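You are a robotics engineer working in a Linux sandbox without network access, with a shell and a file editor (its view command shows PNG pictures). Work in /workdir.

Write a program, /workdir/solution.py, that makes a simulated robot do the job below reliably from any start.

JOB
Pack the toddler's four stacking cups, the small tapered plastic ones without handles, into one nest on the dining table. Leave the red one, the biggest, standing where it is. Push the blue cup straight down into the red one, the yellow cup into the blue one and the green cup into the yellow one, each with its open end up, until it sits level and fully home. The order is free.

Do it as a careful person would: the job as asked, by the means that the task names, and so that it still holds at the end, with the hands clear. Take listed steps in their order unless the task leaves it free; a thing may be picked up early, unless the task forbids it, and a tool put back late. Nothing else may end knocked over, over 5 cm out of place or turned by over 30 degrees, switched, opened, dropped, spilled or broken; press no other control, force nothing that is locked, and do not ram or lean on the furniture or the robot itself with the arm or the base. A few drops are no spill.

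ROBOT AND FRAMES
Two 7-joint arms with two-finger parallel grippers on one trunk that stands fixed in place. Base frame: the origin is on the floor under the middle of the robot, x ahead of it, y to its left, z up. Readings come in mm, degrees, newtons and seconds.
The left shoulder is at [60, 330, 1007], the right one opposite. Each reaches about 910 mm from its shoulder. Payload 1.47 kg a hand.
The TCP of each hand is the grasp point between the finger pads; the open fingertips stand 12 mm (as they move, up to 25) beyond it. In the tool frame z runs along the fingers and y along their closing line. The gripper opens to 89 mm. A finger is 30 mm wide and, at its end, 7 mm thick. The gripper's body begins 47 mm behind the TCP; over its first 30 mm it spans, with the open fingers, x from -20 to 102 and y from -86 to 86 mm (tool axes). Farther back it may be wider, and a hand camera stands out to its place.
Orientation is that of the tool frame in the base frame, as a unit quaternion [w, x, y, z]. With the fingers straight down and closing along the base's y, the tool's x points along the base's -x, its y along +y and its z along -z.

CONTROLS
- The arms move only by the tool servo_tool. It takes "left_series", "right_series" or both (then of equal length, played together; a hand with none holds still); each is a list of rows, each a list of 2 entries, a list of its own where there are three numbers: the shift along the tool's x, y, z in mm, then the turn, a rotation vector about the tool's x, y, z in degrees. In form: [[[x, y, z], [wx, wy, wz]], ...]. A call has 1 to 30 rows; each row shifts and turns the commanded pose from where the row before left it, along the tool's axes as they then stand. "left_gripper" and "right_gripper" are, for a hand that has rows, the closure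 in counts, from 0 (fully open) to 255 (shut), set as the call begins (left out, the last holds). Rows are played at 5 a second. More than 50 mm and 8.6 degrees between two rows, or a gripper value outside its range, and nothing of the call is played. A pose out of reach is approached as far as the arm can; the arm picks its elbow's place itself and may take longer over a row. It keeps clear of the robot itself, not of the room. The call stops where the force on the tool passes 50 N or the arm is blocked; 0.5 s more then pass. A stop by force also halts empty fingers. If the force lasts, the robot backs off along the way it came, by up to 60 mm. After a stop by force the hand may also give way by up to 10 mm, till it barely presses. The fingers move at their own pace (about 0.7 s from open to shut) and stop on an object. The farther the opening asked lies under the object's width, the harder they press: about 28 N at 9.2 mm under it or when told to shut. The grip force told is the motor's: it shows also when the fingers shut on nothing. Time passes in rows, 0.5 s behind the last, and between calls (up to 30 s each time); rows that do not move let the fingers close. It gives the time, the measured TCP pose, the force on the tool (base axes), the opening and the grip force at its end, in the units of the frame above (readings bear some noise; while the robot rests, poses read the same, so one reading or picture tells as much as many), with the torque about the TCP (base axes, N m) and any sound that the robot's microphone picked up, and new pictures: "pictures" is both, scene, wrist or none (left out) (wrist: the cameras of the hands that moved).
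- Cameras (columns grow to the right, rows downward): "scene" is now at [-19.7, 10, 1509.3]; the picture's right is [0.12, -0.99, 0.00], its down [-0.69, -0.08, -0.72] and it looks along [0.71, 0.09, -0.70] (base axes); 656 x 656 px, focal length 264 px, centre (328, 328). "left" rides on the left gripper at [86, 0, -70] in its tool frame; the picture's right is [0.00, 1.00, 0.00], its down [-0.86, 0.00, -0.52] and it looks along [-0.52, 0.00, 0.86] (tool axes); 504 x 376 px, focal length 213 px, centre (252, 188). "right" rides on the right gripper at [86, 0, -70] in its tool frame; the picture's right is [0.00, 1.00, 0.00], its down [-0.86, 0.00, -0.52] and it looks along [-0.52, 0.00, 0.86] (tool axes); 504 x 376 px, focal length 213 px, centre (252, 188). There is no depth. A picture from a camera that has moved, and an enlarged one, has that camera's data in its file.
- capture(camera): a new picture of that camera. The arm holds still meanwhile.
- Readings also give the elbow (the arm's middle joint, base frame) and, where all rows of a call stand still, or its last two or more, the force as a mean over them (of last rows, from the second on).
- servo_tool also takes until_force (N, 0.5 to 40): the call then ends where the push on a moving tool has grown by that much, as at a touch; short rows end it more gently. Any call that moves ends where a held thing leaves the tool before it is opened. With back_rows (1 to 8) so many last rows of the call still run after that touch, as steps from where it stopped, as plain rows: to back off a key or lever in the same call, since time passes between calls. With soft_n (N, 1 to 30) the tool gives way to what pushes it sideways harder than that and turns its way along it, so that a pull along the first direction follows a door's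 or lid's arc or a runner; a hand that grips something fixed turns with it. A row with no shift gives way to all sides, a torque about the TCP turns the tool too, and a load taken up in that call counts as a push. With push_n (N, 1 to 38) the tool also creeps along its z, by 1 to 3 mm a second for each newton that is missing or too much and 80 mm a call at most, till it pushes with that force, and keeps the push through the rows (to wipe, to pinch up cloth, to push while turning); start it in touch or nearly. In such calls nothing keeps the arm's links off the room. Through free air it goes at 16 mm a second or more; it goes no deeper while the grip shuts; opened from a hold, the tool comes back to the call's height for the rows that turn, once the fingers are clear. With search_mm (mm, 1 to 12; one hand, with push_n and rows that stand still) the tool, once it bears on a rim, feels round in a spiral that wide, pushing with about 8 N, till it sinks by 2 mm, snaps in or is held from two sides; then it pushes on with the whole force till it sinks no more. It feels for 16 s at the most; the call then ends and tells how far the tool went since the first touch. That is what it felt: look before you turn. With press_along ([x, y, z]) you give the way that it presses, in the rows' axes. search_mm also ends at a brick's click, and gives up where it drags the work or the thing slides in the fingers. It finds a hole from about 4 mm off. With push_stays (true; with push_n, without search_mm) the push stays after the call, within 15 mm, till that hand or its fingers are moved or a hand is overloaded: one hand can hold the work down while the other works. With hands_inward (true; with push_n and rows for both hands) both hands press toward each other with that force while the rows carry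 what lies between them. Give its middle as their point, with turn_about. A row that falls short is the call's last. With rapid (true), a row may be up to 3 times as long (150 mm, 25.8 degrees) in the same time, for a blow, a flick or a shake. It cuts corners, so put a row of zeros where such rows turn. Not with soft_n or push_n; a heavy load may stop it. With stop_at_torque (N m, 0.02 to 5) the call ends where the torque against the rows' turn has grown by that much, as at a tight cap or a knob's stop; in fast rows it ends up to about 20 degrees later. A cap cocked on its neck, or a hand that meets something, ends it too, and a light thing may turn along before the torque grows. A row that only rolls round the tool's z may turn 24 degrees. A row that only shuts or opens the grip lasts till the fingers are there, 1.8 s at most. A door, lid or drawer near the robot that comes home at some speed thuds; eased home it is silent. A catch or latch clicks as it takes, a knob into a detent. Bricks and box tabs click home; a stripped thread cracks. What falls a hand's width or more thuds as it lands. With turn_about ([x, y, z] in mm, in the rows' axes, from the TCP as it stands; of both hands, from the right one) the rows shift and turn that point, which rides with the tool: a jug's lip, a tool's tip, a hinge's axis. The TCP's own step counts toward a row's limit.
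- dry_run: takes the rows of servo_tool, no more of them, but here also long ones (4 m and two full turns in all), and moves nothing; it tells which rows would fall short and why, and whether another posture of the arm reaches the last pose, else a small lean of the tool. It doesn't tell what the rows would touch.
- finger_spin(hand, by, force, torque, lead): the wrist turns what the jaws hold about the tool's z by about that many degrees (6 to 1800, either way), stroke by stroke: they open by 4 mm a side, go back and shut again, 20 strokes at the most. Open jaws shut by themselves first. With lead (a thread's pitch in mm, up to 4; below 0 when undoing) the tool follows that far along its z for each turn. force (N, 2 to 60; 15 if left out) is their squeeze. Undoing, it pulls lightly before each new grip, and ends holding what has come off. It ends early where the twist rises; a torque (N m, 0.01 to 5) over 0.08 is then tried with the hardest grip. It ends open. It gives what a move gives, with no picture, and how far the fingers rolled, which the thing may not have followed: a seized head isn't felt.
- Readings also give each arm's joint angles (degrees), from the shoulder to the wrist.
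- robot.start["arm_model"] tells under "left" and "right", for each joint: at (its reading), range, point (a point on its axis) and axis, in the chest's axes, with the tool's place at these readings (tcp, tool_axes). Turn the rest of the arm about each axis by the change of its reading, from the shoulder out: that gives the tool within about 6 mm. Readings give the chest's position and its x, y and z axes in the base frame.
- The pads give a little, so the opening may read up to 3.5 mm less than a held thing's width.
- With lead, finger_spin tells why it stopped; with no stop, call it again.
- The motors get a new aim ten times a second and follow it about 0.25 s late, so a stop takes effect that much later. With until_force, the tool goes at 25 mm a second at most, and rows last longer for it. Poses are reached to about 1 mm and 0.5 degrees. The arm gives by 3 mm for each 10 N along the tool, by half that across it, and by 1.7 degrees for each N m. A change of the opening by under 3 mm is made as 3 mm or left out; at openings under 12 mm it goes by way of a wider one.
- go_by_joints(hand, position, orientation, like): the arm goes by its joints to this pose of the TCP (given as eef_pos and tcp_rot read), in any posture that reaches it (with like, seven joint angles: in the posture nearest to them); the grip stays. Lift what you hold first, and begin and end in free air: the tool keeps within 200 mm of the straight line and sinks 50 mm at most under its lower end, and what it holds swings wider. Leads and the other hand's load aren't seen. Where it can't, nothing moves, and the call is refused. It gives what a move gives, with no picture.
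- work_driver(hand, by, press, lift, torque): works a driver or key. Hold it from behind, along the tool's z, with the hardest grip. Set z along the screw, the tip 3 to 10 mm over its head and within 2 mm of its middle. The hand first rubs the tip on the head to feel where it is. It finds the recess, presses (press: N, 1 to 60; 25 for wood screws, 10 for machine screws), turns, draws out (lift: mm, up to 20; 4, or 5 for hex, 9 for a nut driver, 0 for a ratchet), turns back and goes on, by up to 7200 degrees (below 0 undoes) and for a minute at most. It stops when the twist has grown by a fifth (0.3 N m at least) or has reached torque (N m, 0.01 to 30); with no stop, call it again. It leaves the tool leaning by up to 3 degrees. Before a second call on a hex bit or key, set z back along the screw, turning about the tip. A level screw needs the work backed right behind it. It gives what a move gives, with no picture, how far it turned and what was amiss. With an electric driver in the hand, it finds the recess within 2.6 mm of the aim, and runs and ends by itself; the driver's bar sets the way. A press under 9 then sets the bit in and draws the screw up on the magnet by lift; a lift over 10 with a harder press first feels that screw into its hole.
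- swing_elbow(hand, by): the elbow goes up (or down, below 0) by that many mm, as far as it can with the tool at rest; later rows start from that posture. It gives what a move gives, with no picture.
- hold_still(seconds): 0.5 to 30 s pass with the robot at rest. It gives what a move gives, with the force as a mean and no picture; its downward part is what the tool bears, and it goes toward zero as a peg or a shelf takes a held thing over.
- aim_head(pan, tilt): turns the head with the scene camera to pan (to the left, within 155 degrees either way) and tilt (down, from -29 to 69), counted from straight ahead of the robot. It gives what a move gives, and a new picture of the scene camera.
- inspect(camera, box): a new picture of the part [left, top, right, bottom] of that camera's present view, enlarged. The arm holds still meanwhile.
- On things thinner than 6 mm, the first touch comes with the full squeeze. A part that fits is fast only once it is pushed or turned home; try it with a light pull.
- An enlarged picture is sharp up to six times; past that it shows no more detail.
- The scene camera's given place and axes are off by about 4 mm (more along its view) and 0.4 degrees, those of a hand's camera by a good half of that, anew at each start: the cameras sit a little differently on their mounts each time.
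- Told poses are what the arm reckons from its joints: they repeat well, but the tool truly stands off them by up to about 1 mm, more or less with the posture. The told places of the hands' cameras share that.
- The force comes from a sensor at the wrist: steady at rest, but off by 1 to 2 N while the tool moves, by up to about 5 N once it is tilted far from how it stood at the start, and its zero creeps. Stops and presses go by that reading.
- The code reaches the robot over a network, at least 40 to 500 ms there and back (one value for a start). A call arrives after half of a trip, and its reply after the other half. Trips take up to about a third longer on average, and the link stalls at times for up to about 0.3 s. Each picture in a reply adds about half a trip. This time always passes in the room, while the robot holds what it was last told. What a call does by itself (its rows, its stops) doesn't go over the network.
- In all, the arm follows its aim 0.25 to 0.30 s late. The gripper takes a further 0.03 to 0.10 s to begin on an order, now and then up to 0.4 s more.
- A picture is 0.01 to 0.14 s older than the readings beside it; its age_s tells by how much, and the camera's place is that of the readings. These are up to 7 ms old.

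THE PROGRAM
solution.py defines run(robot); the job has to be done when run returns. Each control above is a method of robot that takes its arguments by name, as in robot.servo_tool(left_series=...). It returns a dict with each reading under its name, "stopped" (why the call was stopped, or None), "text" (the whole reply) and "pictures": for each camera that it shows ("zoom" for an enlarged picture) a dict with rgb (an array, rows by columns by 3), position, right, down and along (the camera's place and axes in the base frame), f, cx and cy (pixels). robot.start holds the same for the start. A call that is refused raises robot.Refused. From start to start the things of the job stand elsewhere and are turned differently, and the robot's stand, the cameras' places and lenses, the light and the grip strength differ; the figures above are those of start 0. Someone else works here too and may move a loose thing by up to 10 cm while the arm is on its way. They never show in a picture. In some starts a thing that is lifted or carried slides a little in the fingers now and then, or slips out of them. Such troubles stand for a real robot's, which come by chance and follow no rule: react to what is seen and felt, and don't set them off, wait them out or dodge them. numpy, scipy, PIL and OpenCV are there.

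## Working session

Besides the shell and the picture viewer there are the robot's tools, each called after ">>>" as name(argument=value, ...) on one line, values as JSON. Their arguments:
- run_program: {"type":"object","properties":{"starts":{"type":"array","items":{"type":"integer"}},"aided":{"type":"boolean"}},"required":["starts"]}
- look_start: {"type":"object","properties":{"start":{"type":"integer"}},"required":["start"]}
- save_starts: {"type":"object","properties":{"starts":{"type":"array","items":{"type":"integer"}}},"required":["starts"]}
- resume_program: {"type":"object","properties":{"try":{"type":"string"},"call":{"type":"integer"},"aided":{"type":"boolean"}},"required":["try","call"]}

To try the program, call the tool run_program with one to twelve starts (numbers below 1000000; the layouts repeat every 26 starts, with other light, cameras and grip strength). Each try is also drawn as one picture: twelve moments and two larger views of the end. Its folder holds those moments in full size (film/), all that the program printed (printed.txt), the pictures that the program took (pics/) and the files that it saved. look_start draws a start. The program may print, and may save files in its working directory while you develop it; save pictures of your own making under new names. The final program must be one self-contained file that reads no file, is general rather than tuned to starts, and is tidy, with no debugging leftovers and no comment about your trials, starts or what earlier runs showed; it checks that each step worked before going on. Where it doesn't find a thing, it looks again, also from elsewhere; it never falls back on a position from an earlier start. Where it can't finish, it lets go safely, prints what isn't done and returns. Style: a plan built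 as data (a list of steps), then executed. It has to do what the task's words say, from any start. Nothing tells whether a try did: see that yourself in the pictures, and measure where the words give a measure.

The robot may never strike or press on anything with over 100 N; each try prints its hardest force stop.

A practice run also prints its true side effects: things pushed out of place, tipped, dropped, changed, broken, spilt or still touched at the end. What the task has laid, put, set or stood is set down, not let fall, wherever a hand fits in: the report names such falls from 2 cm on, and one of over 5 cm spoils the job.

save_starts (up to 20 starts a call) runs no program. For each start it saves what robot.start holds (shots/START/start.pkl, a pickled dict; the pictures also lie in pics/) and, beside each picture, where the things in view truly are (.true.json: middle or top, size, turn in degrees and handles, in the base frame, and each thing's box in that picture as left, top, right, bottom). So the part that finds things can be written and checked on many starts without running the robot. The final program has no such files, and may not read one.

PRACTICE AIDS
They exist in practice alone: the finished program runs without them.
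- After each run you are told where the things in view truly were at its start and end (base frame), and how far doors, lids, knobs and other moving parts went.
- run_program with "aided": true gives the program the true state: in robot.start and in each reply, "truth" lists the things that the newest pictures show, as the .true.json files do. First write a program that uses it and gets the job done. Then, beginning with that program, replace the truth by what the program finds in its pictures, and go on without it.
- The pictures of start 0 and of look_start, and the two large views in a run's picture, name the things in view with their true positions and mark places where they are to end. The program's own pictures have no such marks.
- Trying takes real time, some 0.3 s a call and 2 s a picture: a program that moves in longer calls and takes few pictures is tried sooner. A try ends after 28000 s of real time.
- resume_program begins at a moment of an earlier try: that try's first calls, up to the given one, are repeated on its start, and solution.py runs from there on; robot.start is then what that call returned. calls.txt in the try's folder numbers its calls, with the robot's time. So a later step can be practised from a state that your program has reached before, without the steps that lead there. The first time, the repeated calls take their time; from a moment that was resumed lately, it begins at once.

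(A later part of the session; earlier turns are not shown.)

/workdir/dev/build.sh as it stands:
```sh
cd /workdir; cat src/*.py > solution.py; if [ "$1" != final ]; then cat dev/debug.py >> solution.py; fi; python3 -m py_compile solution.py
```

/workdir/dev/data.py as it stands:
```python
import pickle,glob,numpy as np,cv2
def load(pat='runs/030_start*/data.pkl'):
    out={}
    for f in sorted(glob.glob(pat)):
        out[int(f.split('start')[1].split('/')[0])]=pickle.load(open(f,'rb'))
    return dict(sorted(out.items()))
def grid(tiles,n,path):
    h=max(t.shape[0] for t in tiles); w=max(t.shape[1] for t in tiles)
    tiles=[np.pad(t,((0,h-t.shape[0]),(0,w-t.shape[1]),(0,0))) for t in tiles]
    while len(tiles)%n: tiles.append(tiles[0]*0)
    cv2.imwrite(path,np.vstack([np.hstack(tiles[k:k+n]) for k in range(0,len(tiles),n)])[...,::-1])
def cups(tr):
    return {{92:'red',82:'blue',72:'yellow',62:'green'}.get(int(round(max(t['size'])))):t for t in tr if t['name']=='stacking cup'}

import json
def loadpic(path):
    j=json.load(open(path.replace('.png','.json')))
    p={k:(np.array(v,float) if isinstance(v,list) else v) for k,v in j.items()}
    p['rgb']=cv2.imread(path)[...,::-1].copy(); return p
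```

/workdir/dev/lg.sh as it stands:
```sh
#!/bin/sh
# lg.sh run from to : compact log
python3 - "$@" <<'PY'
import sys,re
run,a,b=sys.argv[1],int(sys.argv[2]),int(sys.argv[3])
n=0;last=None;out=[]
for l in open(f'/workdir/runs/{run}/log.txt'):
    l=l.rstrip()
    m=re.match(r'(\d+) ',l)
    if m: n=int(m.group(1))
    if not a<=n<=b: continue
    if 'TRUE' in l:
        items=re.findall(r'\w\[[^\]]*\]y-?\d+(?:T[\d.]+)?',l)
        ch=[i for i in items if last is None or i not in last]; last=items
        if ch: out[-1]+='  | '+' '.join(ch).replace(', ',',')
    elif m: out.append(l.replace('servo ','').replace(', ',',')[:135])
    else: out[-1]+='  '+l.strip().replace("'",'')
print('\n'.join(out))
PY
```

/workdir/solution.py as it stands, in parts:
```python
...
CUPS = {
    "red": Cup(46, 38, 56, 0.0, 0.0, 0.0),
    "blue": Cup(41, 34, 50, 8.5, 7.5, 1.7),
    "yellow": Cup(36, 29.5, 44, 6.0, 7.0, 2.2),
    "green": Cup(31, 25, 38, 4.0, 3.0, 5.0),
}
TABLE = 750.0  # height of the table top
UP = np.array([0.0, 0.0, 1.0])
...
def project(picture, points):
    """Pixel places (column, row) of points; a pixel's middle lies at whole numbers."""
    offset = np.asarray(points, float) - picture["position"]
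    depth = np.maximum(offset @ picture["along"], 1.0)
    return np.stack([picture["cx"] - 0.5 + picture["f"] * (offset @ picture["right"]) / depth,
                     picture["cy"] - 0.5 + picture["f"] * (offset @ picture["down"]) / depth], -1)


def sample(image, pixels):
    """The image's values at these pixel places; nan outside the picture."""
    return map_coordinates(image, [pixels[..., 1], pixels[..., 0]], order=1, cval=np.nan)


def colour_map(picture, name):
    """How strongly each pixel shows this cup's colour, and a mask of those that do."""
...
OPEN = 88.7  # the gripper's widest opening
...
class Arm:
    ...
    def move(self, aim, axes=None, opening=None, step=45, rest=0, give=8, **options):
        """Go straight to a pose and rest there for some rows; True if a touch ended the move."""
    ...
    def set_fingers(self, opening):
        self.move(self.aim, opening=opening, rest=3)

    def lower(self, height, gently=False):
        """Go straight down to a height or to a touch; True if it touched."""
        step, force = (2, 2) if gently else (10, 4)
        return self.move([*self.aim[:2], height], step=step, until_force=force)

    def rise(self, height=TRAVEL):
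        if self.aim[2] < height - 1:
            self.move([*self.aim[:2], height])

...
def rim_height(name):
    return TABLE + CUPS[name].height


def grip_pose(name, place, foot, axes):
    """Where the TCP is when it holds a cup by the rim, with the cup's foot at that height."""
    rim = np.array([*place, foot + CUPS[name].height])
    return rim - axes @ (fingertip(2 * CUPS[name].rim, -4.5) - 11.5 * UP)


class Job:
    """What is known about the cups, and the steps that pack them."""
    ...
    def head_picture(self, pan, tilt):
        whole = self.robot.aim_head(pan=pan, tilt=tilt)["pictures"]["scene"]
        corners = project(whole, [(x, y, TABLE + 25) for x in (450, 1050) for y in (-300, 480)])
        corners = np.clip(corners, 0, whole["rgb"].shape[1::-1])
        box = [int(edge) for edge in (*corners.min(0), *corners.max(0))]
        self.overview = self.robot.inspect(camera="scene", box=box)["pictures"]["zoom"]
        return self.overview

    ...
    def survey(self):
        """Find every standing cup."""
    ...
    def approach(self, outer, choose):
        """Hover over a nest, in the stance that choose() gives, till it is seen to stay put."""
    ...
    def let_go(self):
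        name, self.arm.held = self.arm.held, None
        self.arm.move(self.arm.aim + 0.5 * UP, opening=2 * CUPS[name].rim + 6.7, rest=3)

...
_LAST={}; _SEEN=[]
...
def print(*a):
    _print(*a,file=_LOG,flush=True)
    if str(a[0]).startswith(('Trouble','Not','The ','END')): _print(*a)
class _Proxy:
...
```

View /workdir/dev/v.png

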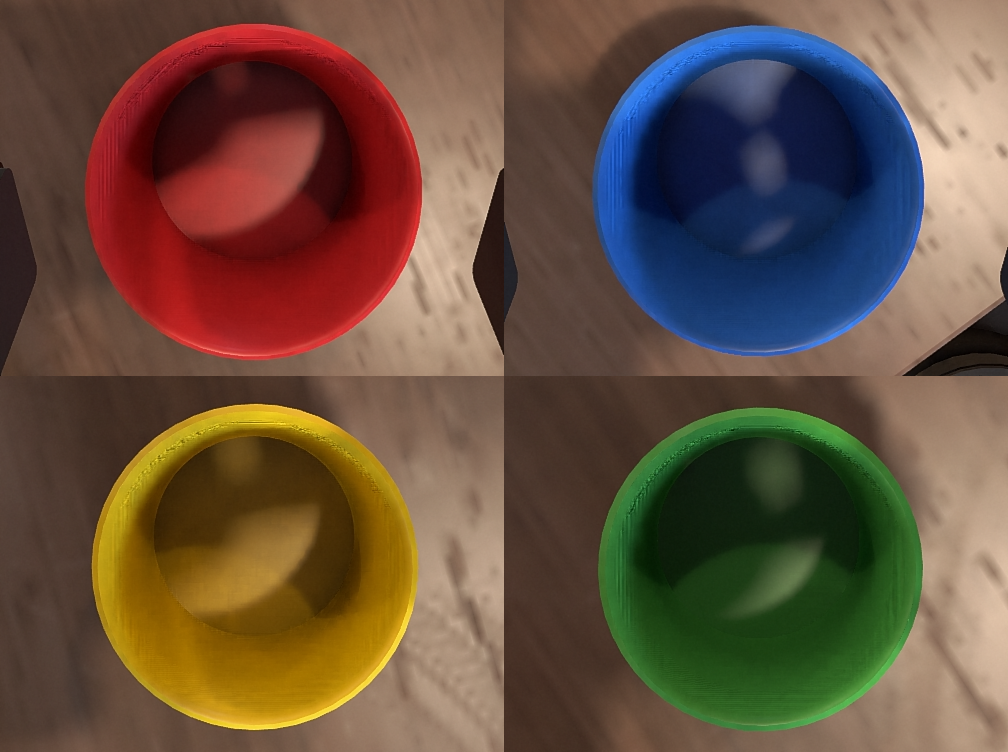

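```bash
cd /workdir && sh dev/build.sh final && cat > dev/t7.py <<'EOF'
import sys; sys.path.insert(0,'dev'); sys.path.insert(0,'.')
from data import *
from solution import *
import glob
def radii(z,name,place,n=720):
    a=np.linspace(0,2*np.pi,n,endpoint=False); sp=np.column_stack([np.cos(a),np.sin(a),0*a])
    c=np.array([*place,TABLE+CUPS[name].height])
    st,_=colour_map(z,name)
    rr=CUPS[name].rim+np.arange(-3,3.01,0.1)
    prof=sample(st,project(z,c+sp[:,None]*rr[:,None]))
    fall=gaussian_filter1d(prof,1.5,axis=1); fall=fall[:,:-2]-fall[:,2:]
    k=fall[:,1:-1].argmax(1)+1
    b,t,af=(fall[np.arange(n),k+j] for j in(-1,0,1))
    return a,rr[k+1]+0.1*np.clip(0.5*(af-b)/np.maximum(2*t-b-af,1e-6),-1,1)
if __name__=='__main__':
  for f in sorted(glob.glob('runs/044*/zoom.pkl')):
    for name,z,place,tr in pickle.load(open(f,'rb')):
        a,r=radii(z,name,place)
        res=r-gaussian_filter1d(r,20,mode='wrap')
        res=np.clip(res,-.3,.3)
        F=np.fft.rfft(res)/len(r)*2
        top=np.argsort(-np.abs(F))[:4]
        yaw=cups(tr)[name]['yaw']
        print(name,r.mean().round(2),res.std().round(3),yaw,[(int(k),round(abs(F[k]),3),round(float((np.degrees(-np.angle(F[k]))/k-yaw)%(360/k)),1)) for k in top])
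EOF
python3 dev/t7.py
```

```text
red 45.74 0.092 -10.0 [(13, np.float64(0.038), 24.2), (1, np.float64(0.03), 346.5), (16, np.float64(0.03), 16.3), (17, np.float64(0.03), 14.6)]
blue 40.99 0.032 7.0 [(48, np.float64(0.032), 0.6), (11, np.float64(0.009), 18.4), (12, np.float64(0.008), 7.9), (96, np.float64(0.007), 0.5)]
yellow 35.77 0.086 -102.0 [(1, np.float64(0.032), 79.1), (0, np.float64(0.028), nan), (16, np.float64(0.027), 17.2), (14, np.float64(0.027), 9.1)]
green 30.86 0.022 112.0 [(48, np.float64(0.022), 0.1), (47, np.float64(0.007), 6.0), (49, np.float64(0.007), 5.3), (1, np.float64(0.006), 260.3)]
red 45.6 0.03 -79.0 [(48, np.float64(0.036), 0.0), (96, np.float64(0.007), 3.7), (15, np.float64(0.004), 23.4), (12, np.float64(0.004), 25.2)]
blue 40.88 0.031 18.0 [(48, np.float64(0.034), 0.4), (96, np.float64(0.008), 0.3), (7, np.float64(0.005), 50.5), (8, np.float64(0.005), 3.9)]
yellow 35.71 0.026 111.0 [(48, np.float64(0.028), 0.5), (11, np.float64(0.005), 17.7), (18, np.float64(0.004), 7.9), (96, np.float64(0.004), 0.5)]
green 30.82 0.021 -137.0 [(48, np.float64(0.023), 0.4), (96, np.float64(0.005), 0.5), (47, np.float64(0.005), 4.9), (42, np.float64(0.004), 4.5)]/workdir/dev/t7.py:24: RuntimeWarning: invalid value encountered in scalar divide
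  print(name,r.mean().round(2),res.std().round(3),yaw,[(int(k),round(abs(F[k]),3),round(float((np.degrees(-np.angle(F[k]))/k-yaw)%(360/k)),1)) for k in top])
/workdir/dev/t7.py:24: RuntimeWarning: divide by zero encountered in scalar divide
  print(name,r.mean().round(2),res.std().round(3),yaw,[(int(k),round(abs(F[k]),3),round(float((np.degrees(-np.angle(F[k]))/k-yaw)%(360/k)),1)) for k in top])
```

```bash
cd /workdir && cat > dev/s5.py <<'EOF'
def prep(robot):
    r=_Proxy(robot); job=Job(r); arm=job.arms['left']; job.arm=arm
    arm.move([815.3,9.0,847],opening=OPEN,rest=2)
    arm.move([815.3,9.0,827],step=5)
    arm.set_fingers(73)
    return r,job,arm
def run(robot):
    r,job,arm=prep(robot)
    arm.move(arm.aim+9*UP,rest=2)
    for i in range(6):
        rep=r.hold_still(seconds=5); print('   F',rep['left_ft_force'])
EOF
sh dev/build.sh; cat dev/s5.py >> solution.py
```

```text
(no output)
```

>>> resume_program(try="043_start32", call=121, aided=true)

```text
start 32: the program ran to its end; ended at 253 s after 10 calls; force stops 0; side effects: toycup is still touched; picture: runs/045_start32/film.png
truly, at the start (base frame, mm): stacking cup middle [586.0, -60.0, 775.0], turned 18.0 degrees; stacking cup middle [812.0, 10.0, 778.0], turned -79.0 degrees; stacking cup middle [730.0, 144.0, 772.0], turned 111.0 degrees; stacking cup middle [744.0, -121.0, 769.0], turned -137.0 degrees
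truly, at the end (base frame, mm): stacking cup middle [813.0, 10.0, 799.0], turned 33.0 degrees; stacking cup middle [813.0, 10.0, 778.0], turned -78.0 degrees; stacking cup middle [812.0, 10.0, 803.0], turned 68.0 degrees; stacking cup middle [812.0, 10.0, 808.0], turned -114.0 degrees; mug middle [912.0, -204.0, 798.0], turned -50.0 degrees; salt shaker middle [1050.0, 50.0, 794.0], turned -90.0 degrees; pepper mill middle [1150.0, 20.0, 840.0], turned -90.0 degrees; empty seltzer can middle [1050.0, -250.0, 811.0], turned -90.0 degrees; lunch box lid middle [1080.0, 248.0, 804.0], turned to -0.0 degrees (shut 0.0, open 130.0); lunch box middle [1080.0, 250.0, 775.0], turned 0.0 degrees; baby bib middle [1205.0, -172.0, 751.0], its own corners [[1056.0, -109.0, 751.0], [1114.0, -299.0, 751.0], [1341.0, -229.0, 751.0], [1283.0, -40.0, 751.0]], 100% lying open
truly, parts that move: lunch box lid turns from 0 (shut) to 130 (open) degrees: -0 at the start, -0 to -0 on the way, -0 at the end
```

```bash
cd /workdir && dev/lg.sh 045_start32 0 40
```

```text
1 prep l t215.6 [815.7,9.1,847.2] F[-0.1,-0.5,-0.4] w88.7 g0.0  | b[812,10,791]y33 r[812,10,778]y-79 y[812,10,794]y68 g[812,10,799]y-114
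2 prep l t217.0 [815.2,8.4,827.0] F[-0.3,-0.5,0.6] w88.7 g0.1
3 prep.set_fingers l t218.6 [815.2,8.5,827.5] F[-0.3,-0.5,0.9] w80.1 g19.8
4  l t219.8 [815.7,8.5,836.6] F[0.0,-0.1,-0.9] w80.1 g19.7  | b[813,10,800]y33 r[812,10,787]y-79 y[813,10,803]y68 g[813,10,808]y-114
5 hold_  | r[813,10,778]y-78  F [-0.2, 0.3, -0.6]
6 hold_  F [-0.2, 0.3, -0.6]
7 hold_  | g[812,10,808]y-114  F [-0.1, 0.0, -0.4]
8 hold_  F [0.0, 0.1, -0.5]
9 hold_  | b[813,10,799]y33 y[812,10,803]y68  F [-0.2, 0.0, -0.4]
10 hold_  F [-0.2, -0.1, -0.6]
```

```bash
cd /workdir && cat > dev/seats.py <<'EOF'
import sys,re,glob
OUT={'b':'r','y':'b','g':'y'}
rows=[]
for d in sorted(sum([glob.glob(f'/workdir/runs/{p}_start*') for p in sys.argv[1:]],[])):
    T={};turn=None;prev=None
    for l in open(d+'/log.txt'):
        if 'TRUE' in l:
            for c,xyz,y,t in re.findall(r'(\w)\[([^\]]*)\]y(-?\d+)(?:T([\d.]+))?',l): T[c]=([float(v) for v in xyz.split(',')],int(y),float(t or 0))
        if l.startswith('turn'): turn=float(l.split()[1])
        if l.startswith('seat'):
            c=l.split()[1][0]; rel=T[c][1]-T[OUT[c]][1]; th=(rel%22.5)-11.25
            rows.append((c,d.split('/')[-1],th,float(l.split()[2]),T[c][2],turn,None if turn is None or prev is None else rel-prev)); prev=rel; turn=None
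if __name__=='__main__':
  for c in 'byg':
    print(c,' '.join(f"{r[2]:.0f}:{r[3]}"+(f"T{r[4]:.0f}" if r[4]>1 else '') for r in sorted(rows,key=lambda r:abs(r[2])) if r[0]==c))
    print('  turns',' '.join(f"{r[5]:.0f}>{r[6]}" for r in rows if r[0]==c and r[6] is not None))
EOF
python3 dev/seats.py 043
```

```text
b -1:-0.4 1:-0.0 1:0.0 1:-0.3 -1:0.4 -1:0.2 -1:-0.1 -1:0.1 1:-0.1 -1:-0.5 -1:0.1 4:4.2 -4:2.3 -5:5.9 5:5.6 -5:4.1 -5:2.7 -6:6.2 6:5.7 -6:2.2T2 7:6.4 7:6.5 -7:3.0 -7:2.2T2 -7:2.3T2 -7:2.2T2 -7:2.3T2 -7:2.3T2 -7:4.0 -7:3.6 8:5.9 8:6.3 -8:3.5T3 -8:3.4T3 -8:3.4T3 -8:3.9 -8:3.5 -8:3.3 -8:2.5T2 -8:2.3T2 -8:2.3T2 9:6.5 9:6.7 9:6.7 -9:3.4T3 -9:3.7T3 -9:3.4T3 -9:3.8T2 -9:3.9 10:7.1 10:7.3 10:7.7 10:7.1 10:3.7T4 10:3.3T3 -10:4.0T3 -10:3.3T3 -10:3.5T3 -10:4.3T3 -10:4.7T3 -10:4.3T3 -10:4.2T3 11:7.3 -11:3.9 -11:3.0T4 -11:3.5T4 -11:4.9 -11:3.3T4
  turns 7>1 7>6 4>2 -3>-3 4>3 -3>-3 3>4 -3>-2 4>2 -3>-3 2>2 -3>-2 3>3 -3>-3 5>6 -3>-3 4>1 -2>-1 3>3 -2>1 2>3 11>-1 6>-1 9>1 8>0 9>0 7>-1 8>0 8>-1 6>0 11>-1 8>0 8>-1 5>-1 -8>-1 -4>-5 3>1 -3>0 3>0 -4>0 4>0 4>0 -4>1 3>0 -4>1 -2>0 2>0 -2>1 2>0 -2>0 2>-1 -2>1 2>0 -2>1 1>5 4>0 -3>6
y -1:0.8 1:0.8 1:0.7 1:0.9 1:0.6 1:0.6 1:0.9 -1:0.6 -1:0.5 1:0.5 1:0.7 -2:3.7 8:4.4 -10:7.3 -10:4.9
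  turns 4>3 4>4 -7>-11 11>11
g -1:-0.1 1:0.2 1:0.5 -1:0.3 -1:0.3 1:-0.6 1:0.3 -1:2.8 -3:3.8 5:4.9 10:3.7 11:6.2 11:5.4
  turns 11>13 11>13
```

```bash
cd /workdir && dev/lg.sh 043_start33 136 176 | grep -v "approach\|fingers_over\|rise" | sed 's/push_home.//; s/ [yg]\[[^]]*\]y-\?[0-9]*\(T[0-9]*\)\?//g' | cut -c1-175;  dev/lg.sh 043_start27 84 96 | grep -v "approach\|fingers_over\|rise" | sed 's/push_home.//; s/ [yg]\[[^]]*\]y-\?[0-9]*\(T[0-9]*\)\?//g' | cut -c1-175
```

```text
136 put_into.carry r t244.0 [842.1,-52.6,881.0] F[-1.4,-0.2,-0.6] w75.5 g26.3  | b[840,-52,850]y-138T3 r[839,-54,778]y-94
137 put_into.lower r t246.5 [840.8,-52.9,833.8] F[-0.9,-0.2,-0.5] w75.5 g26.1  | b[839,-53,803]y-138T3 r[839,-53,778]y-94
138 put_into.lower r t248.2 [841.3,-52.9,827.9] F[-1.6,-0.2,0.4] w75.5 g26.0 TOUCH  | b[840,-53,797]y-138T3 r[840,-53,778]y-93
139 put_into.let_go r t249.8 [841.3,-53.0,828.9] F[-1.3,0.0,0.1] w88.8 g0.1  | b[839,-53,788]y-138T4 r[840,-52,778]y-93
143 feel.lower r t254.8 [840.3,-52.9,841.7] F[-1.0,-0.1,0.1] w72.2 g0.1
144 feel.lower r t256.7 [840.6,-52.4,834.5] F[-1.2,-0.2,0.6] w72.5 g1.0 TOUCH  | b[839,-54,788]y-138T4 r[840,-53,778]y-93  seat blue 3.3
147 twist r t260.3 [843.8,-53.4,847.0] F[-1.4,-0.3,-0.7] w88.8 g0.0
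148 twist.lower r t263.0 [844.5,-53.2,828.0] F[-1.3,-0.2,-0.1] w88.8 g0.0
149 twist.set_fingers r t264.8 [843.8,-53.2,828.2] F[-0.8,-0.1,2.0] w75.5 g16.2
150 twist r t267.0 [844.0,-53.1,836.2] F[-1.5,0.0,-1.1] w75.5 g16.2  | b[839,-54,796]y-138T4 r[840,-53,786]y-93
151 twist r t267.8 [844.1,-52.3,837.0] F[-1.1,0.1,-1.1] w75.5 g16.3  | b[839,-54,797]y-135T4 r[840,-53,786]y-90
152 twist.lower r t269.4 [844.3,-52.9,828.4] F[-0.9,-0.2,0.8] w75.5 g16.3  | b[839,-54,788]y-135T4 r[840,-53,778]y-91
153 twist.set_fingers r t271.0 [843.8,-52.7,827.4] F[-1.1,-0.2,0.2] w88.8 g0.0  |
157 feel.lower r t277.6 [842.9,-53.5,841.3] F[-0.9,-0.3,0.1] w72.2 g0.1
158 feel.lower r t279.4 [842.9,-53.4,834.5] F[-1.5,-0.1,1.2] w72.2 g0.7 TOUCH  | b[840,-55,788]y-135T3 r[841,-55,778]y-91  seat blue 3.3
161 twist r t283.0 [841.9,-55.5,848.2] F[-1.1,-0.2,0.0] w88.8 g0.1
162 twist.lower r t285.6 [842.0,-55.4,828.1] F[-1.1,0.0,0.0] w88.8 g0.1
163 twist.set_fingers r t287.2 [842.0,-55.4,828.5] F[-1.3,-0.1,0.4] w75.5 g17.3
164 twist r t289.4 [841.5,-55.3,836.6] F[-1.2,-0.1,-1.1] w75.5 g17.9  | b[839,-56,796]y-135T3 r[840,-55,786]y-91
165 twist r t290.2 [841.6,-55.8,836.9] F[-1.3,-0.1,-1.3] w75.5 g17.7  | b[839,-56,796]y-138T3 r[840,-55,786]y-94T1
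166 twist.lower r t291.8 [842.2,-55.2,828.7] F[-1.5,0.1,0.4] w75.5 g17.8  | b[840,-55,788]y-138T3 r[841,-55,778]y-94
167 twist.set_fingers r t293.4 [842.3,-55.4,827.4] F[-1.1,0.1,0.0] w88.8 g0.1  | b[840,-56,788]y-138T3
171 feel.lower r t299.9 [843.6,-54.9,841.8] F[-1.0,0.0,0.0] w71.8 g0.0
172 feel.lower r t301.8 [843.5,-54.9,834.6] F[-1.1,-0.1,0.3] w72.2 g0.9 TOUCH  | b[841,-57,788]y-138T3 r[842,-56,778]y-94  seat blue 3.5
175 twist r t305.3 [843.8,-56.4,847.5] F[-1.3,-0.2,0.1] w88.8 g0.2
176 twist.lower r t307.9 [843.5,-55.7,827.9] F[-1.3,0.4,0.3] w88.8 g0.1
85 feel.lower l t179.7 [791.0,68.8,839.6] F[0.4,0.5,0.0] w71.9 g0.1
86 feel.lower l t181.2 [790.8,68.8,835.5] F[0.3,0.5,0.1] w71.9 g0.3 TOUCH  |  seat blue 6.2
89 twist l t185.3 [790.9,70.0,845.8] F[0.3,0.6,-0.1] w88.8 g0.0
90 twist.lower l t188.1 [791.3,70.0,825.5] F[0.4,0.5,-0.2] w88.8 g0.0
91 twist.set_fingers l t189.8 [791.2,70.3,826.1] F[0.3,0.3,0.1] w80.5 g27.2
92 twist l t191.2 [791.5,70.2,835.0] F[0.6,0.5,0.3] w73.6 g0.4 STOP stopped in row 5 (left hand): the held thing left the too  | b[786,74,789]y14T1 r[786,75,778]y-14
93 twist l t193.6 [791.5,70.2,835.0] F[0.4,0.6,-0.2] w73.6 g0.0
94 twist l t194.6 [791.4,70.2,834.9] F[0.0,0.7,0.0] w73.6 g0.4  | b[785,74,789]y16T1 r[785,74,778]y-13
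95 twist.lower l t195.9 [791.5,70.8,834.9] F[-0.1,0.7,0.0] w73.9 g0.4 TOUCH  |
96 twist.set_fingers l t197.7 [791.6,70.7,835.0] F[0.2,0.6,-0.5] w88.8 g0.0  |
```

```bash
cd /workdir && cat > dev/s5.py <<'EOF'
def prep(robot):
    r=_Proxy(robot); job=Job(r); arm=job.arms['right']; job.arm=arm
    arm.move([843.8,-53.4,847],opening=OPEN,rest=2)
    arm.move([843.8,-53.4,828],step=5)
    arm.set_fingers(73)
    return r,job,arm
def run(robot):
    r,job,arm=prep(robot)
    arm.move(arm.aim+6*UP,rest=2)
    for i in range(12):
        rep=r.hold_still(seconds=2+i//3*2); print('   F',rep['time_s'],rep['right_ft_force'],rep['right_torque'])
EOF
sh dev/build.sh; cat dev/s5.py >> solution.py
```

```text
(no output)
```

>>> resume_program(try="043_start33", call=145, aided=true)

```text
start 33: the program ran to its end; ended at 330 s after 16 calls; force stops 0; side effects: toycup is still touched; picture: runs/046_start33/film.png
truly, at the start (base frame, mm): stacking cup middle [829.0, 70.0, 775.0], turned -118.0 degrees; stacking cup middle [839.0, -54.0, 778.0], turned -93.0 degrees; stacking cup middle [665.0, 114.0, 772.0], turned -30.0 degrees; stacking cup middle [530.0, 46.0, 769.0], turned -80.0 degrees
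truly, at the end (base frame, mm): stacking cup middle [840.0, -54.0, 793.0], turned -138.0 degrees; stacking cup middle [840.0, -53.0, 778.0], turned -93.0 degrees; stacking cup middle [840.0, -54.0, 797.0], turned -58.0 degrees; stacking cup middle [840.0, -54.0, 798.0], turned -93.0 degrees; mug middle [912.0, -204.0, 798.0], turned -50.0 degrees; salt shaker middle [1050.0, 50.0, 794.0], turned -90.0 degrees; empty seltzer can middle [1050.0, -250.0, 811.0], turned -90.0 degrees; pepper mill middle [1150.0, 20.0, 840.0], turned -90.0 degrees; lunch box lid middle [1080.0, 248.0, 804.0], turned to -0.0 degrees (shut 0.0, open 130.0); baby bib middle [1205.0, -172.0, 751.0], its own corners [[1056.0, -109.0, 751.0], [1114.0, -299.0, 751.0], [1341.0, -229.0, 751.0], [1283.0, -40.0, 751.0]], 100% lying open; lunch box middle [1080.0, 250.0, 775.0], turned 0.0 degrees
truly, parts that move: lunch box lid turns from 0 (shut) to 130 (open) degrees: -0 at the start, -0 to -0 on the way, -0 at the end
```

```bash
cd /workdir && dev/lg.sh 046_start33 0 40
```

```text
1 prep r t258.8 [843.7,-52.9,847.4] F[-1.2,-0.2,-0.1] w88.8 g0.1  | b[839,-54,788]y-138T4 r[840,-53,778]y-93 y[839,-54,791]y-58T4 g[839,-54,792]y-93T4
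2 prep r t260.2 [843.5,-52.8,828.7] F[-1.1,0.1,0.2] w88.8 g0.0
3 prep.set_fingers r t262.0 [843.5,-52.8,828.8] F[-1.5,0.0,0.3] w75.5 g17.9
4  r t263.2 [844.0,-53.0,834.4] F[-1.4,-0.1,-1.1] w75.5 g17.6  | b[840,-54,793]y-138T4 r[840,-53,783]y-93 y[840,-54,796]y-58T4 g[839,-54,798]y-93T4
5 hold_  | r[840,-53,778]y-93 y[840,-54,797]y-58T4 g[840,-54,798]y-93T4  F 265.8 [-1.5, -0.1, -0.8] [0.02, -0.2, -0.03]
6 hold_  | g[839,-54,798]y-93T4  F 268.4 [-1.4, -0.1, -0.7] [0.01, -0.18, -0.03]
7 hold_  | g[840,-54,798]y-93T4  F 270.9 [-1.5, -0.1, -0.8] [0.01, -0.2, -0.04]
8 hold_  | g[839,-54,798]y-93T4  F 275.5 [-1.3, -0.3, -0.9] [0.04, -0.18, -0.02]
9 hold_  F 280.0 [-1.3, 0.0, -0.8] [0.01, -0.18, -0.03]
10 hold_  F 284.6 [-1.3, -0.1, -0.8] [0.01, -0.18, -0.03]
11 hold_  | g[840,-54,798]y-93T4  F 291.2 [-1.2, -0.1, -0.9] [0.02, -0.16, -0.02]
12 hold_  F 297.7 [-1.3, -0.1, -0.7] [0.01, -0.17, -0.03]
13 hold_  F 304.3 [-1.4, -0.1, -0.9] [0.02, -0.2, -0.03]
14 hold_  F 312.9 [-1.3, 0.0, -0.8] [0.01, -0.17, -0.03]
15 hold_  F 321.4 [-1.4, 0.0, -0.7] [0.0, -0.17, -0.04]
16 hold_  F 330.0 [-1.1, 0.0, -0.7] [-0.01, -0.14, -0.03]
```

```bash
cd /workdir && cat > dev/s6.py <<'EOF'
def tr():
    return {{92:'red',82:'blue',72:'yellow',62:'green'}.get(int(round(max(t['size'])))):t for t in _LAST['truth'] if t['name']=='stacking cup'}
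def run(robot):
    r=_Proxy(robot); job=Job(r)
    job.survey()
    for i in range(12):
        name=['yellow','green','blue'][i%3]
        T=tr()
        if name not in T or T[name]['tilt']>5: continue
        job.places[name]=np.array(T[name]['centre'][:2])
        try:
            width, height = 2 * CUPS[name].rim, rim_height(name)
            opening = min(width + 14, OPEN)
            stance = job.approach(name, lambda: job.stance([(*job.places[name], height)], opening))
            arm = job.arm
            grip = grip_pose(name, job.places[name], TABLE, arm.axes)
            arm.move(grip + 30 * UP, opening=opening, rest=1)
            arm.lower(grip[2])
            arm.set_fingers(width - 15); arm.held=name
            t0=arm.reply['time_s']; ev=[]
            for k in range(8):
                try: arm.move(grip+UP*min(60,20*(k+1)),step=20)
                except Trouble: pass
                c=tr()[name]; ev.append(f"{arm.reply['time_s']-t0:.1f}s w{arm.opening} g{arm.squeeze} d{(np.array(c['centre'])-arm.tcp).round().astype(int).tolist()}T{c['tilt']}")
                if arm.squeeze<3: break
            ds={e.split(' d')[1] for e in ev}
            Z=np.array([eval(d.split('T')[0])+[float(d.split('T')[1])] for d in ds])
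            _print(i,name,'tilt',stance.tilt,'ok' if np.ptp(Z,axis=0).max()<2.5 else ev)
            if arm.squeeze>3:
                arm.lower(grip[2]+8); arm.lower(grip[2]-6,gently=True); job.let_go()
            arm.held=None
            arm.rise(); r.hold_still(seconds=1); job.head_picture(5,45)
        except Trouble as e:
            _print(i,name,e); job.arm.held=None; job.arm.rise()
EOF
sh dev/build.sh; cat dev/s6.py >> solution.py
```

```text
(no output)
```

>>> run_program(starts=[29,32,33,36], aided=true)

```text
start 29: the program ran to its end; ended at 298 s after 220 calls; force stops 0; side effects: none; picture: runs/047_start29/film.png
truly, at the start (base frame, mm): stacking cup middle [894.0, 67.0, 775.0], turned 37.0 degrees; stacking cup middle [613.0, 217.0, 778.0], turned -14.0 degrees; stacking cup middle [924.0, 193.0, 772.0], turned -75.0 degrees; stacking cup middle [755.0, 167.0, 769.0], turned 157.0 degrees
truly, at the end (base frame, mm): stacking cup middle [898.0, 66.0, 775.0], turned 38.0 degrees; stacking cup middle [613.0, 217.0, 778.0], turned -14.0 degrees; stacking cup middle [934.0, 205.0, 772.0], turned -85.0 degrees; stacking cup middle [787.0, 164.0, 769.0], turned 130.0 degrees; salt shaker middle [1050.0, 100.0, 794.0], turned -90.0 degrees; mug middle [912.0, -154.0, 798.0], turned -50.0 degrees; pepper mill middle [1150.0, 70.0, 840.0], turned -90.0 degrees; lunch box lid middle [1080.0, 298.0, 804.0], turned to -0.0 degrees (shut 0.0, open 130.0); empty seltzer can middle [1050.0, -200.0, 811.0], turned -90.0 degrees; lunch box middle [1080.0, 300.0, 775.0], turned 0.0 degrees; baby bib middle [1205.0, -122.0, 751.0], its own corners [[1056.0, -59.0, 751.0], [1114.0, -249.0, 751.0], [1341.0, -179.0, 751.0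], [1283.0, 10.0, 751.0]], 100% lying open
truly, parts that move: lunch box lid turns from 0 (shut) to 130 (open) degrees: -0 at the start, -0 to -0 on the way, -0 at the end
0 yellow tilt 58 ok
1 green tilt 10 ['1.0s w60.9 g27.8 d[-3, 1, -29]T0', '2.0s w60.9 g28.2 d[-3, 2, -29]T0', '3.2s w46.8 g0.0 d[26, 0, -89]T1']
2 blue tilt 58 ok
3 yellow tilt 58 ['1.2s w67.2 g25.5 d[4, 1, -29]T0', '2.2s w67.2 g25.2 d[4, 1, -29]T0', '3.4s w56.7 g0.2 d[11, 9, -87]T5']
4 green tilt 12 ok
5 blue tilt 58 ok
6 yellow tilt 58 ok
7 green tilt 12 ok
8 blue tilt 58 ok
9 yellow tilt 58 ok
10 green tilt 12 ok
11 blue tilt 58 ok

start 32: the program ran to its end; ended at 342 s after 248 calls; force stops 0; side effects: none; picture: runs/047_start32/film.png
truly, at the start (base frame, mm): stacking cup middle [586.0, -60.0, 775.0], turned 18.0 degrees; stacking cup middle [812.0, 10.0, 778.0], turned -79.0 degrees; stacking cup middle [730.0, 144.0, 772.0], turned 111.0 degrees; stacking cup middle [744.0, -121.0, 769.0], turned -137.0 degrees
truly, at the end (base frame, mm): stacking cup middle [653.0, -3.0, 775.0], turned 17.0 degrees; stacking cup middle [812.0, 10.0, 778.0], turned -79.0 degrees; stacking cup middle [733.0, 144.0, 772.0], turned 111.0 degrees; stacking cup middle [746.0, -121.0, 769.0], turned -139.0 degrees; mug middle [912.0, -204.0, 798.0], turned -50.0 degrees; salt shaker middle [1050.0, 50.0, 794.0], turned -90.0 degrees
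truly, parts that move: lunch box lid turns from 0 (shut) to 130 (open) degrees: -0 at the start, -0 to -0 on the way, -0 at the end
0 yellow tilt 10 ok
1 green tilt 10 ok
2 blue tilt 10 ok
3 yellow tilt 10 ok
4 green tilt 10 ok
5 blue tilt 10 ok
6 yellow tilt 10 ok
7 green tilt 10 ok
8 blue tilt 10 ok
9 yellow tilt 10 ok
10 green tilt 10 ok
11 blue tilt 10 ok

start 33: the program ran to its end; ended at 310 s after 244 calls; force stops 0; side effects: none; picture: runs/047_start33/film.png
truly, at the start (base frame, mm): stacking cup middle [829.0, 70.0, 775.0], turned -118.0 degrees; stacking cup middle [839.0, -54.0, 778.0], turned -93.0 degrees; stacking cup middle [665.0, 114.0, 772.0], turned -30.0 degrees; stacking cup middle [530.0, 46.0, 769.0], turned -80.0 degrees
truly, at the end (base frame, mm): stacking cup middle [830.0, 70.0, 775.0], turned -123.0 degrees; stacking cup middle [839.0, -54.0, 778.0], turned -93.0 degrees; stacking cup middle [667.0, 112.0, 772.0], turned -32.0 degrees; stacking cup middle [530.0, 43.0, 769.0], turned -84.0 degrees; salt shaker middle [1050.0, 50.0, 794.0], turned -90.0 degrees; mug middle [912.0, -204.0, 798.0], turned -50.0 degrees; lunch box lid middle [1080.0, 248.0, 804.0], turned to -0.0 degrees (shut 0.0, open 130.0); pepper mill middle [1150.0, 20.0, 840.0], turned -90.0 degrees; lunch box middle [1080.0, 250.0, 775.0], turned 0.0 degrees; empty seltzer can middle [1050.0, -250.0, 811.0], turned -90.0 degrees
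truly, parts that move: lunch box lid turns from 0 (shut) to 130 (open) degrees: -0 at the start, -0 to -0 on the way, -0 at the end
0 yellow tilt 10 ok
1 green tilt 10 ok
2 blue tilt 28 ok
3 yellow tilt 10 ok
4 green tilt 10 ok
5 blue tilt 30 ok
6 yellow tilt 10 ok
7 green tilt 10 ok
8 blue tilt 30 ok
9 yellow tilt 10 ok
10 green tilt 10 ok
11 blue tilt 30 ok

start 36: the program ran to its end; ended at 342 s after 249 calls; force stops 0; side effects: none; picture: runs/047_start36/film.png
truly, at the start (base frame, mm): stacking cup middle [859.0, -69.0, 775.0], turned 89.0 degrees; stacking cup middle [601.0, 9.0, 778.0], turned 41.0 degrees; stacking cup middle [880.0, 218.0, 772.0], turned 128.0 degrees; stacking cup middle [770.0, 201.0, 769.0], turned 8.0 degrees
truly, at the end (base frame, mm): stacking cup middle [857.0, -73.0, 775.0], turned 85.0 degrees; stacking cup middle [601.0, 9.0, 778.0], turned 41.0 degrees; stacking cup middle [874.0, 207.0, 772.0], turned 148.0 degrees; stacking cup middle [771.0, 201.0, 769.0], turned 12.0 degrees; mug middle [912.0, -204.0, 798.0], turned -50.0 degrees; salt shaker middle [1050.0, 50.0, 794.0], turned -90.0 degrees; empty seltzer can middle [1050.0, -250.0, 811.0], turned -90.0 degrees; pepper mill middle [1150.0, 20.0, 840.0], turned -90.0 degrees; baby bib middle [1205.0, -172.0, 751.0], its own corners [[1056.0, -109.0, 751.0], [1114.0, -299.0, 751.0], [1341.0, -229.0, 751.0], [1283.0, -40.0, 751.0]], 100% lying open; lunch box lid middle [1080.0, 248.0, 804.0], turned to -0.0 degrees (shut 0.0, open 130.0); lunch box middle [1080.0, 250.0, 775.0], turned 0.0 degrees
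truly, parts that move: lunch box lid turns from 0 (shut) to 130 (open) degrees: -0 at the start, -0 to -0 on the way, -0 at the end
0 yellow tilt 34 ['0.8s w71.8 g28.2 d[0, 0, -29]T0', '1.8s w57.0 g0.1 d[-2, -9, -70]T0']
1 green tilt 10 ok
2 blue tilt 38 ok
3 yellow tilt 32 ok
4 green tilt 10 ok
5 blue tilt 38 ok
6 yellow tilt 32 ok
7 green tilt 10 ok
8 blue tilt 38 ok
9 yellow tilt 32 ok
10 green tilt 10 ok
11 blue tilt 40 ['0.9s w75.5 g27.4 d[-1, 0, -28]T0', '1.8s w75.5 g27.7 d[6, 2, -42]T16', '2.8s w75.5 g27.3 d[6, 2, -42]T16', '3.6s w75.5 g27.5 d[6, 2, -42]T16', '4.4s w75.5 g27.0 d[6, 2, -42]T16', '5.2s w75.5 g27.3 d[6, 2, -42]T16', '6.0s w75.5 g26.9 d[6, 2, -42]T16', '6.8s w75.5 g27.1 d[6, 2, -42]T16']
```

```bash
cd /workdir && ls start0/pics shots/0 shots/0/pics | head -40; python3 - <<'EOF'
import json,glob,re
f=glob.glob('/workdir/shots/0/**/*scene*.true.json',recursive=True)[0]
j=json.load(open(f))
print(str(j)[:1500])
# mover events
for d in sorted(glob.glob('/workdir/runs/0[34]*_start*/log.txt')):
    T={};cur=''
    for l in open(d):
        if re.match(r'\d+ ',l): cur=l.split(' t')[0]+' '+(re.search(r'\[[^\]]*\]',l) or [''])[0]
        if 'TRUE' in l:
            for c,xyz in re.findall(r'(\w)\[([^\]]*)\]y',l):
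                p=[float(v) for v in xyz.split(',')]
                if c in T and T[c][2]<780 and p[2]<780 and abs(p[0]-T[c][0])+abs(p[1]-T[c][1])>25: print(d.split('/')[-2],cur,c,T[c][:2],p[:2])
                T[c]=p
EOF
```

```text
shots/0:
pics
start.pkl

shots/0/pics:
000_left.json
000_left.png
000_left.true.json
000_right.json
000_right.png
000_right.true.json
000_scene.json
000_scene.png
000_scene.true.json

start0/pics:
000_left.json
000_left.png
000_right.json
000_right.png
000_scene.json
000_scene.png
{'time_s': 0.0, 'things': [{'name': 'stacking cup', 'centre': [603.0, -15.0, 775.0], 'size': [82.0, 82.0, 50.0], 'yaw': -28.0, 'tilt': 0, 'foot_top_z': [750.0, 800.0], 'box': [344, 341, 368, 366]}, {'name': 'stacking cup', 'centre': [784.0, -85.0, 778.0], 'size': [92.0, 92.0, 56.0], 'yaw': -2.0, 'tilt': 0, 'foot_top_z': [750.0, 806.0], 'box': [364, 309, 387, 333]}, {'name': 'stacking cup', 'centre': [886.0, 173.0, 772.0], 'size': [72.0, 72.0, 44.0], 'yaw': 150.0, 'tilt': 0, 'foot_top_z': [750.0, 794.0], 'box': [308, 293, 324, 310]}, {'name': 'stacking cup', 'centre': [734.0, 30.0, 769.0], 'size': [62.0, 62.0, 38.0], 'yaw': -2.0, 'tilt': 0, 'foot_top_z': [750.0, 788.0], 'box': [338, 320, 354, 337]}]}
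034_start0 6 servo gauge.feel.approach l [602.7, -14.5, 854.3] b [603.0, -15.0] [638.0, -89.0]
034_start0 118 servo push_home.press r [781.6, -86.5, 800.9] r [782.0, -85.0] [769.0, -63.0]
034_start1 6 servo gauge.feel.approach r [701.7, -47.2, 854.5] b [703.0, -46.0] [746.0, -134.0]
043_start30 13 servo put_into.pick.approach l [647.1, 194.6, 849.1] y [648.0, 195.0] [721.0, 238.0]
043_start32 13 servo put_into.pick.approach l [729.6, 144.2, 848.7] y [730.0, 144.0] [807.0, 159.0]
043_start32 14 servo put_into.pick.approach.rise l [729.9, 144.0, 880.2] y [807.0, 159.0] [829.0, 164.0]
043_start36 26 servo put_into.pick.approach l [880.4, 218.0, 850.7] y [880.0, 218.0] [906.0, 276.0]
047_start32 49 servo  r [588.2, -57.8, 833.2] b [586.0, -60.0] [633.0, -19.0]
047_start32 50 servo lower r [588.6, -57.8, 803.6] b [633.0, -19.0] [651.0, -4.0]
```

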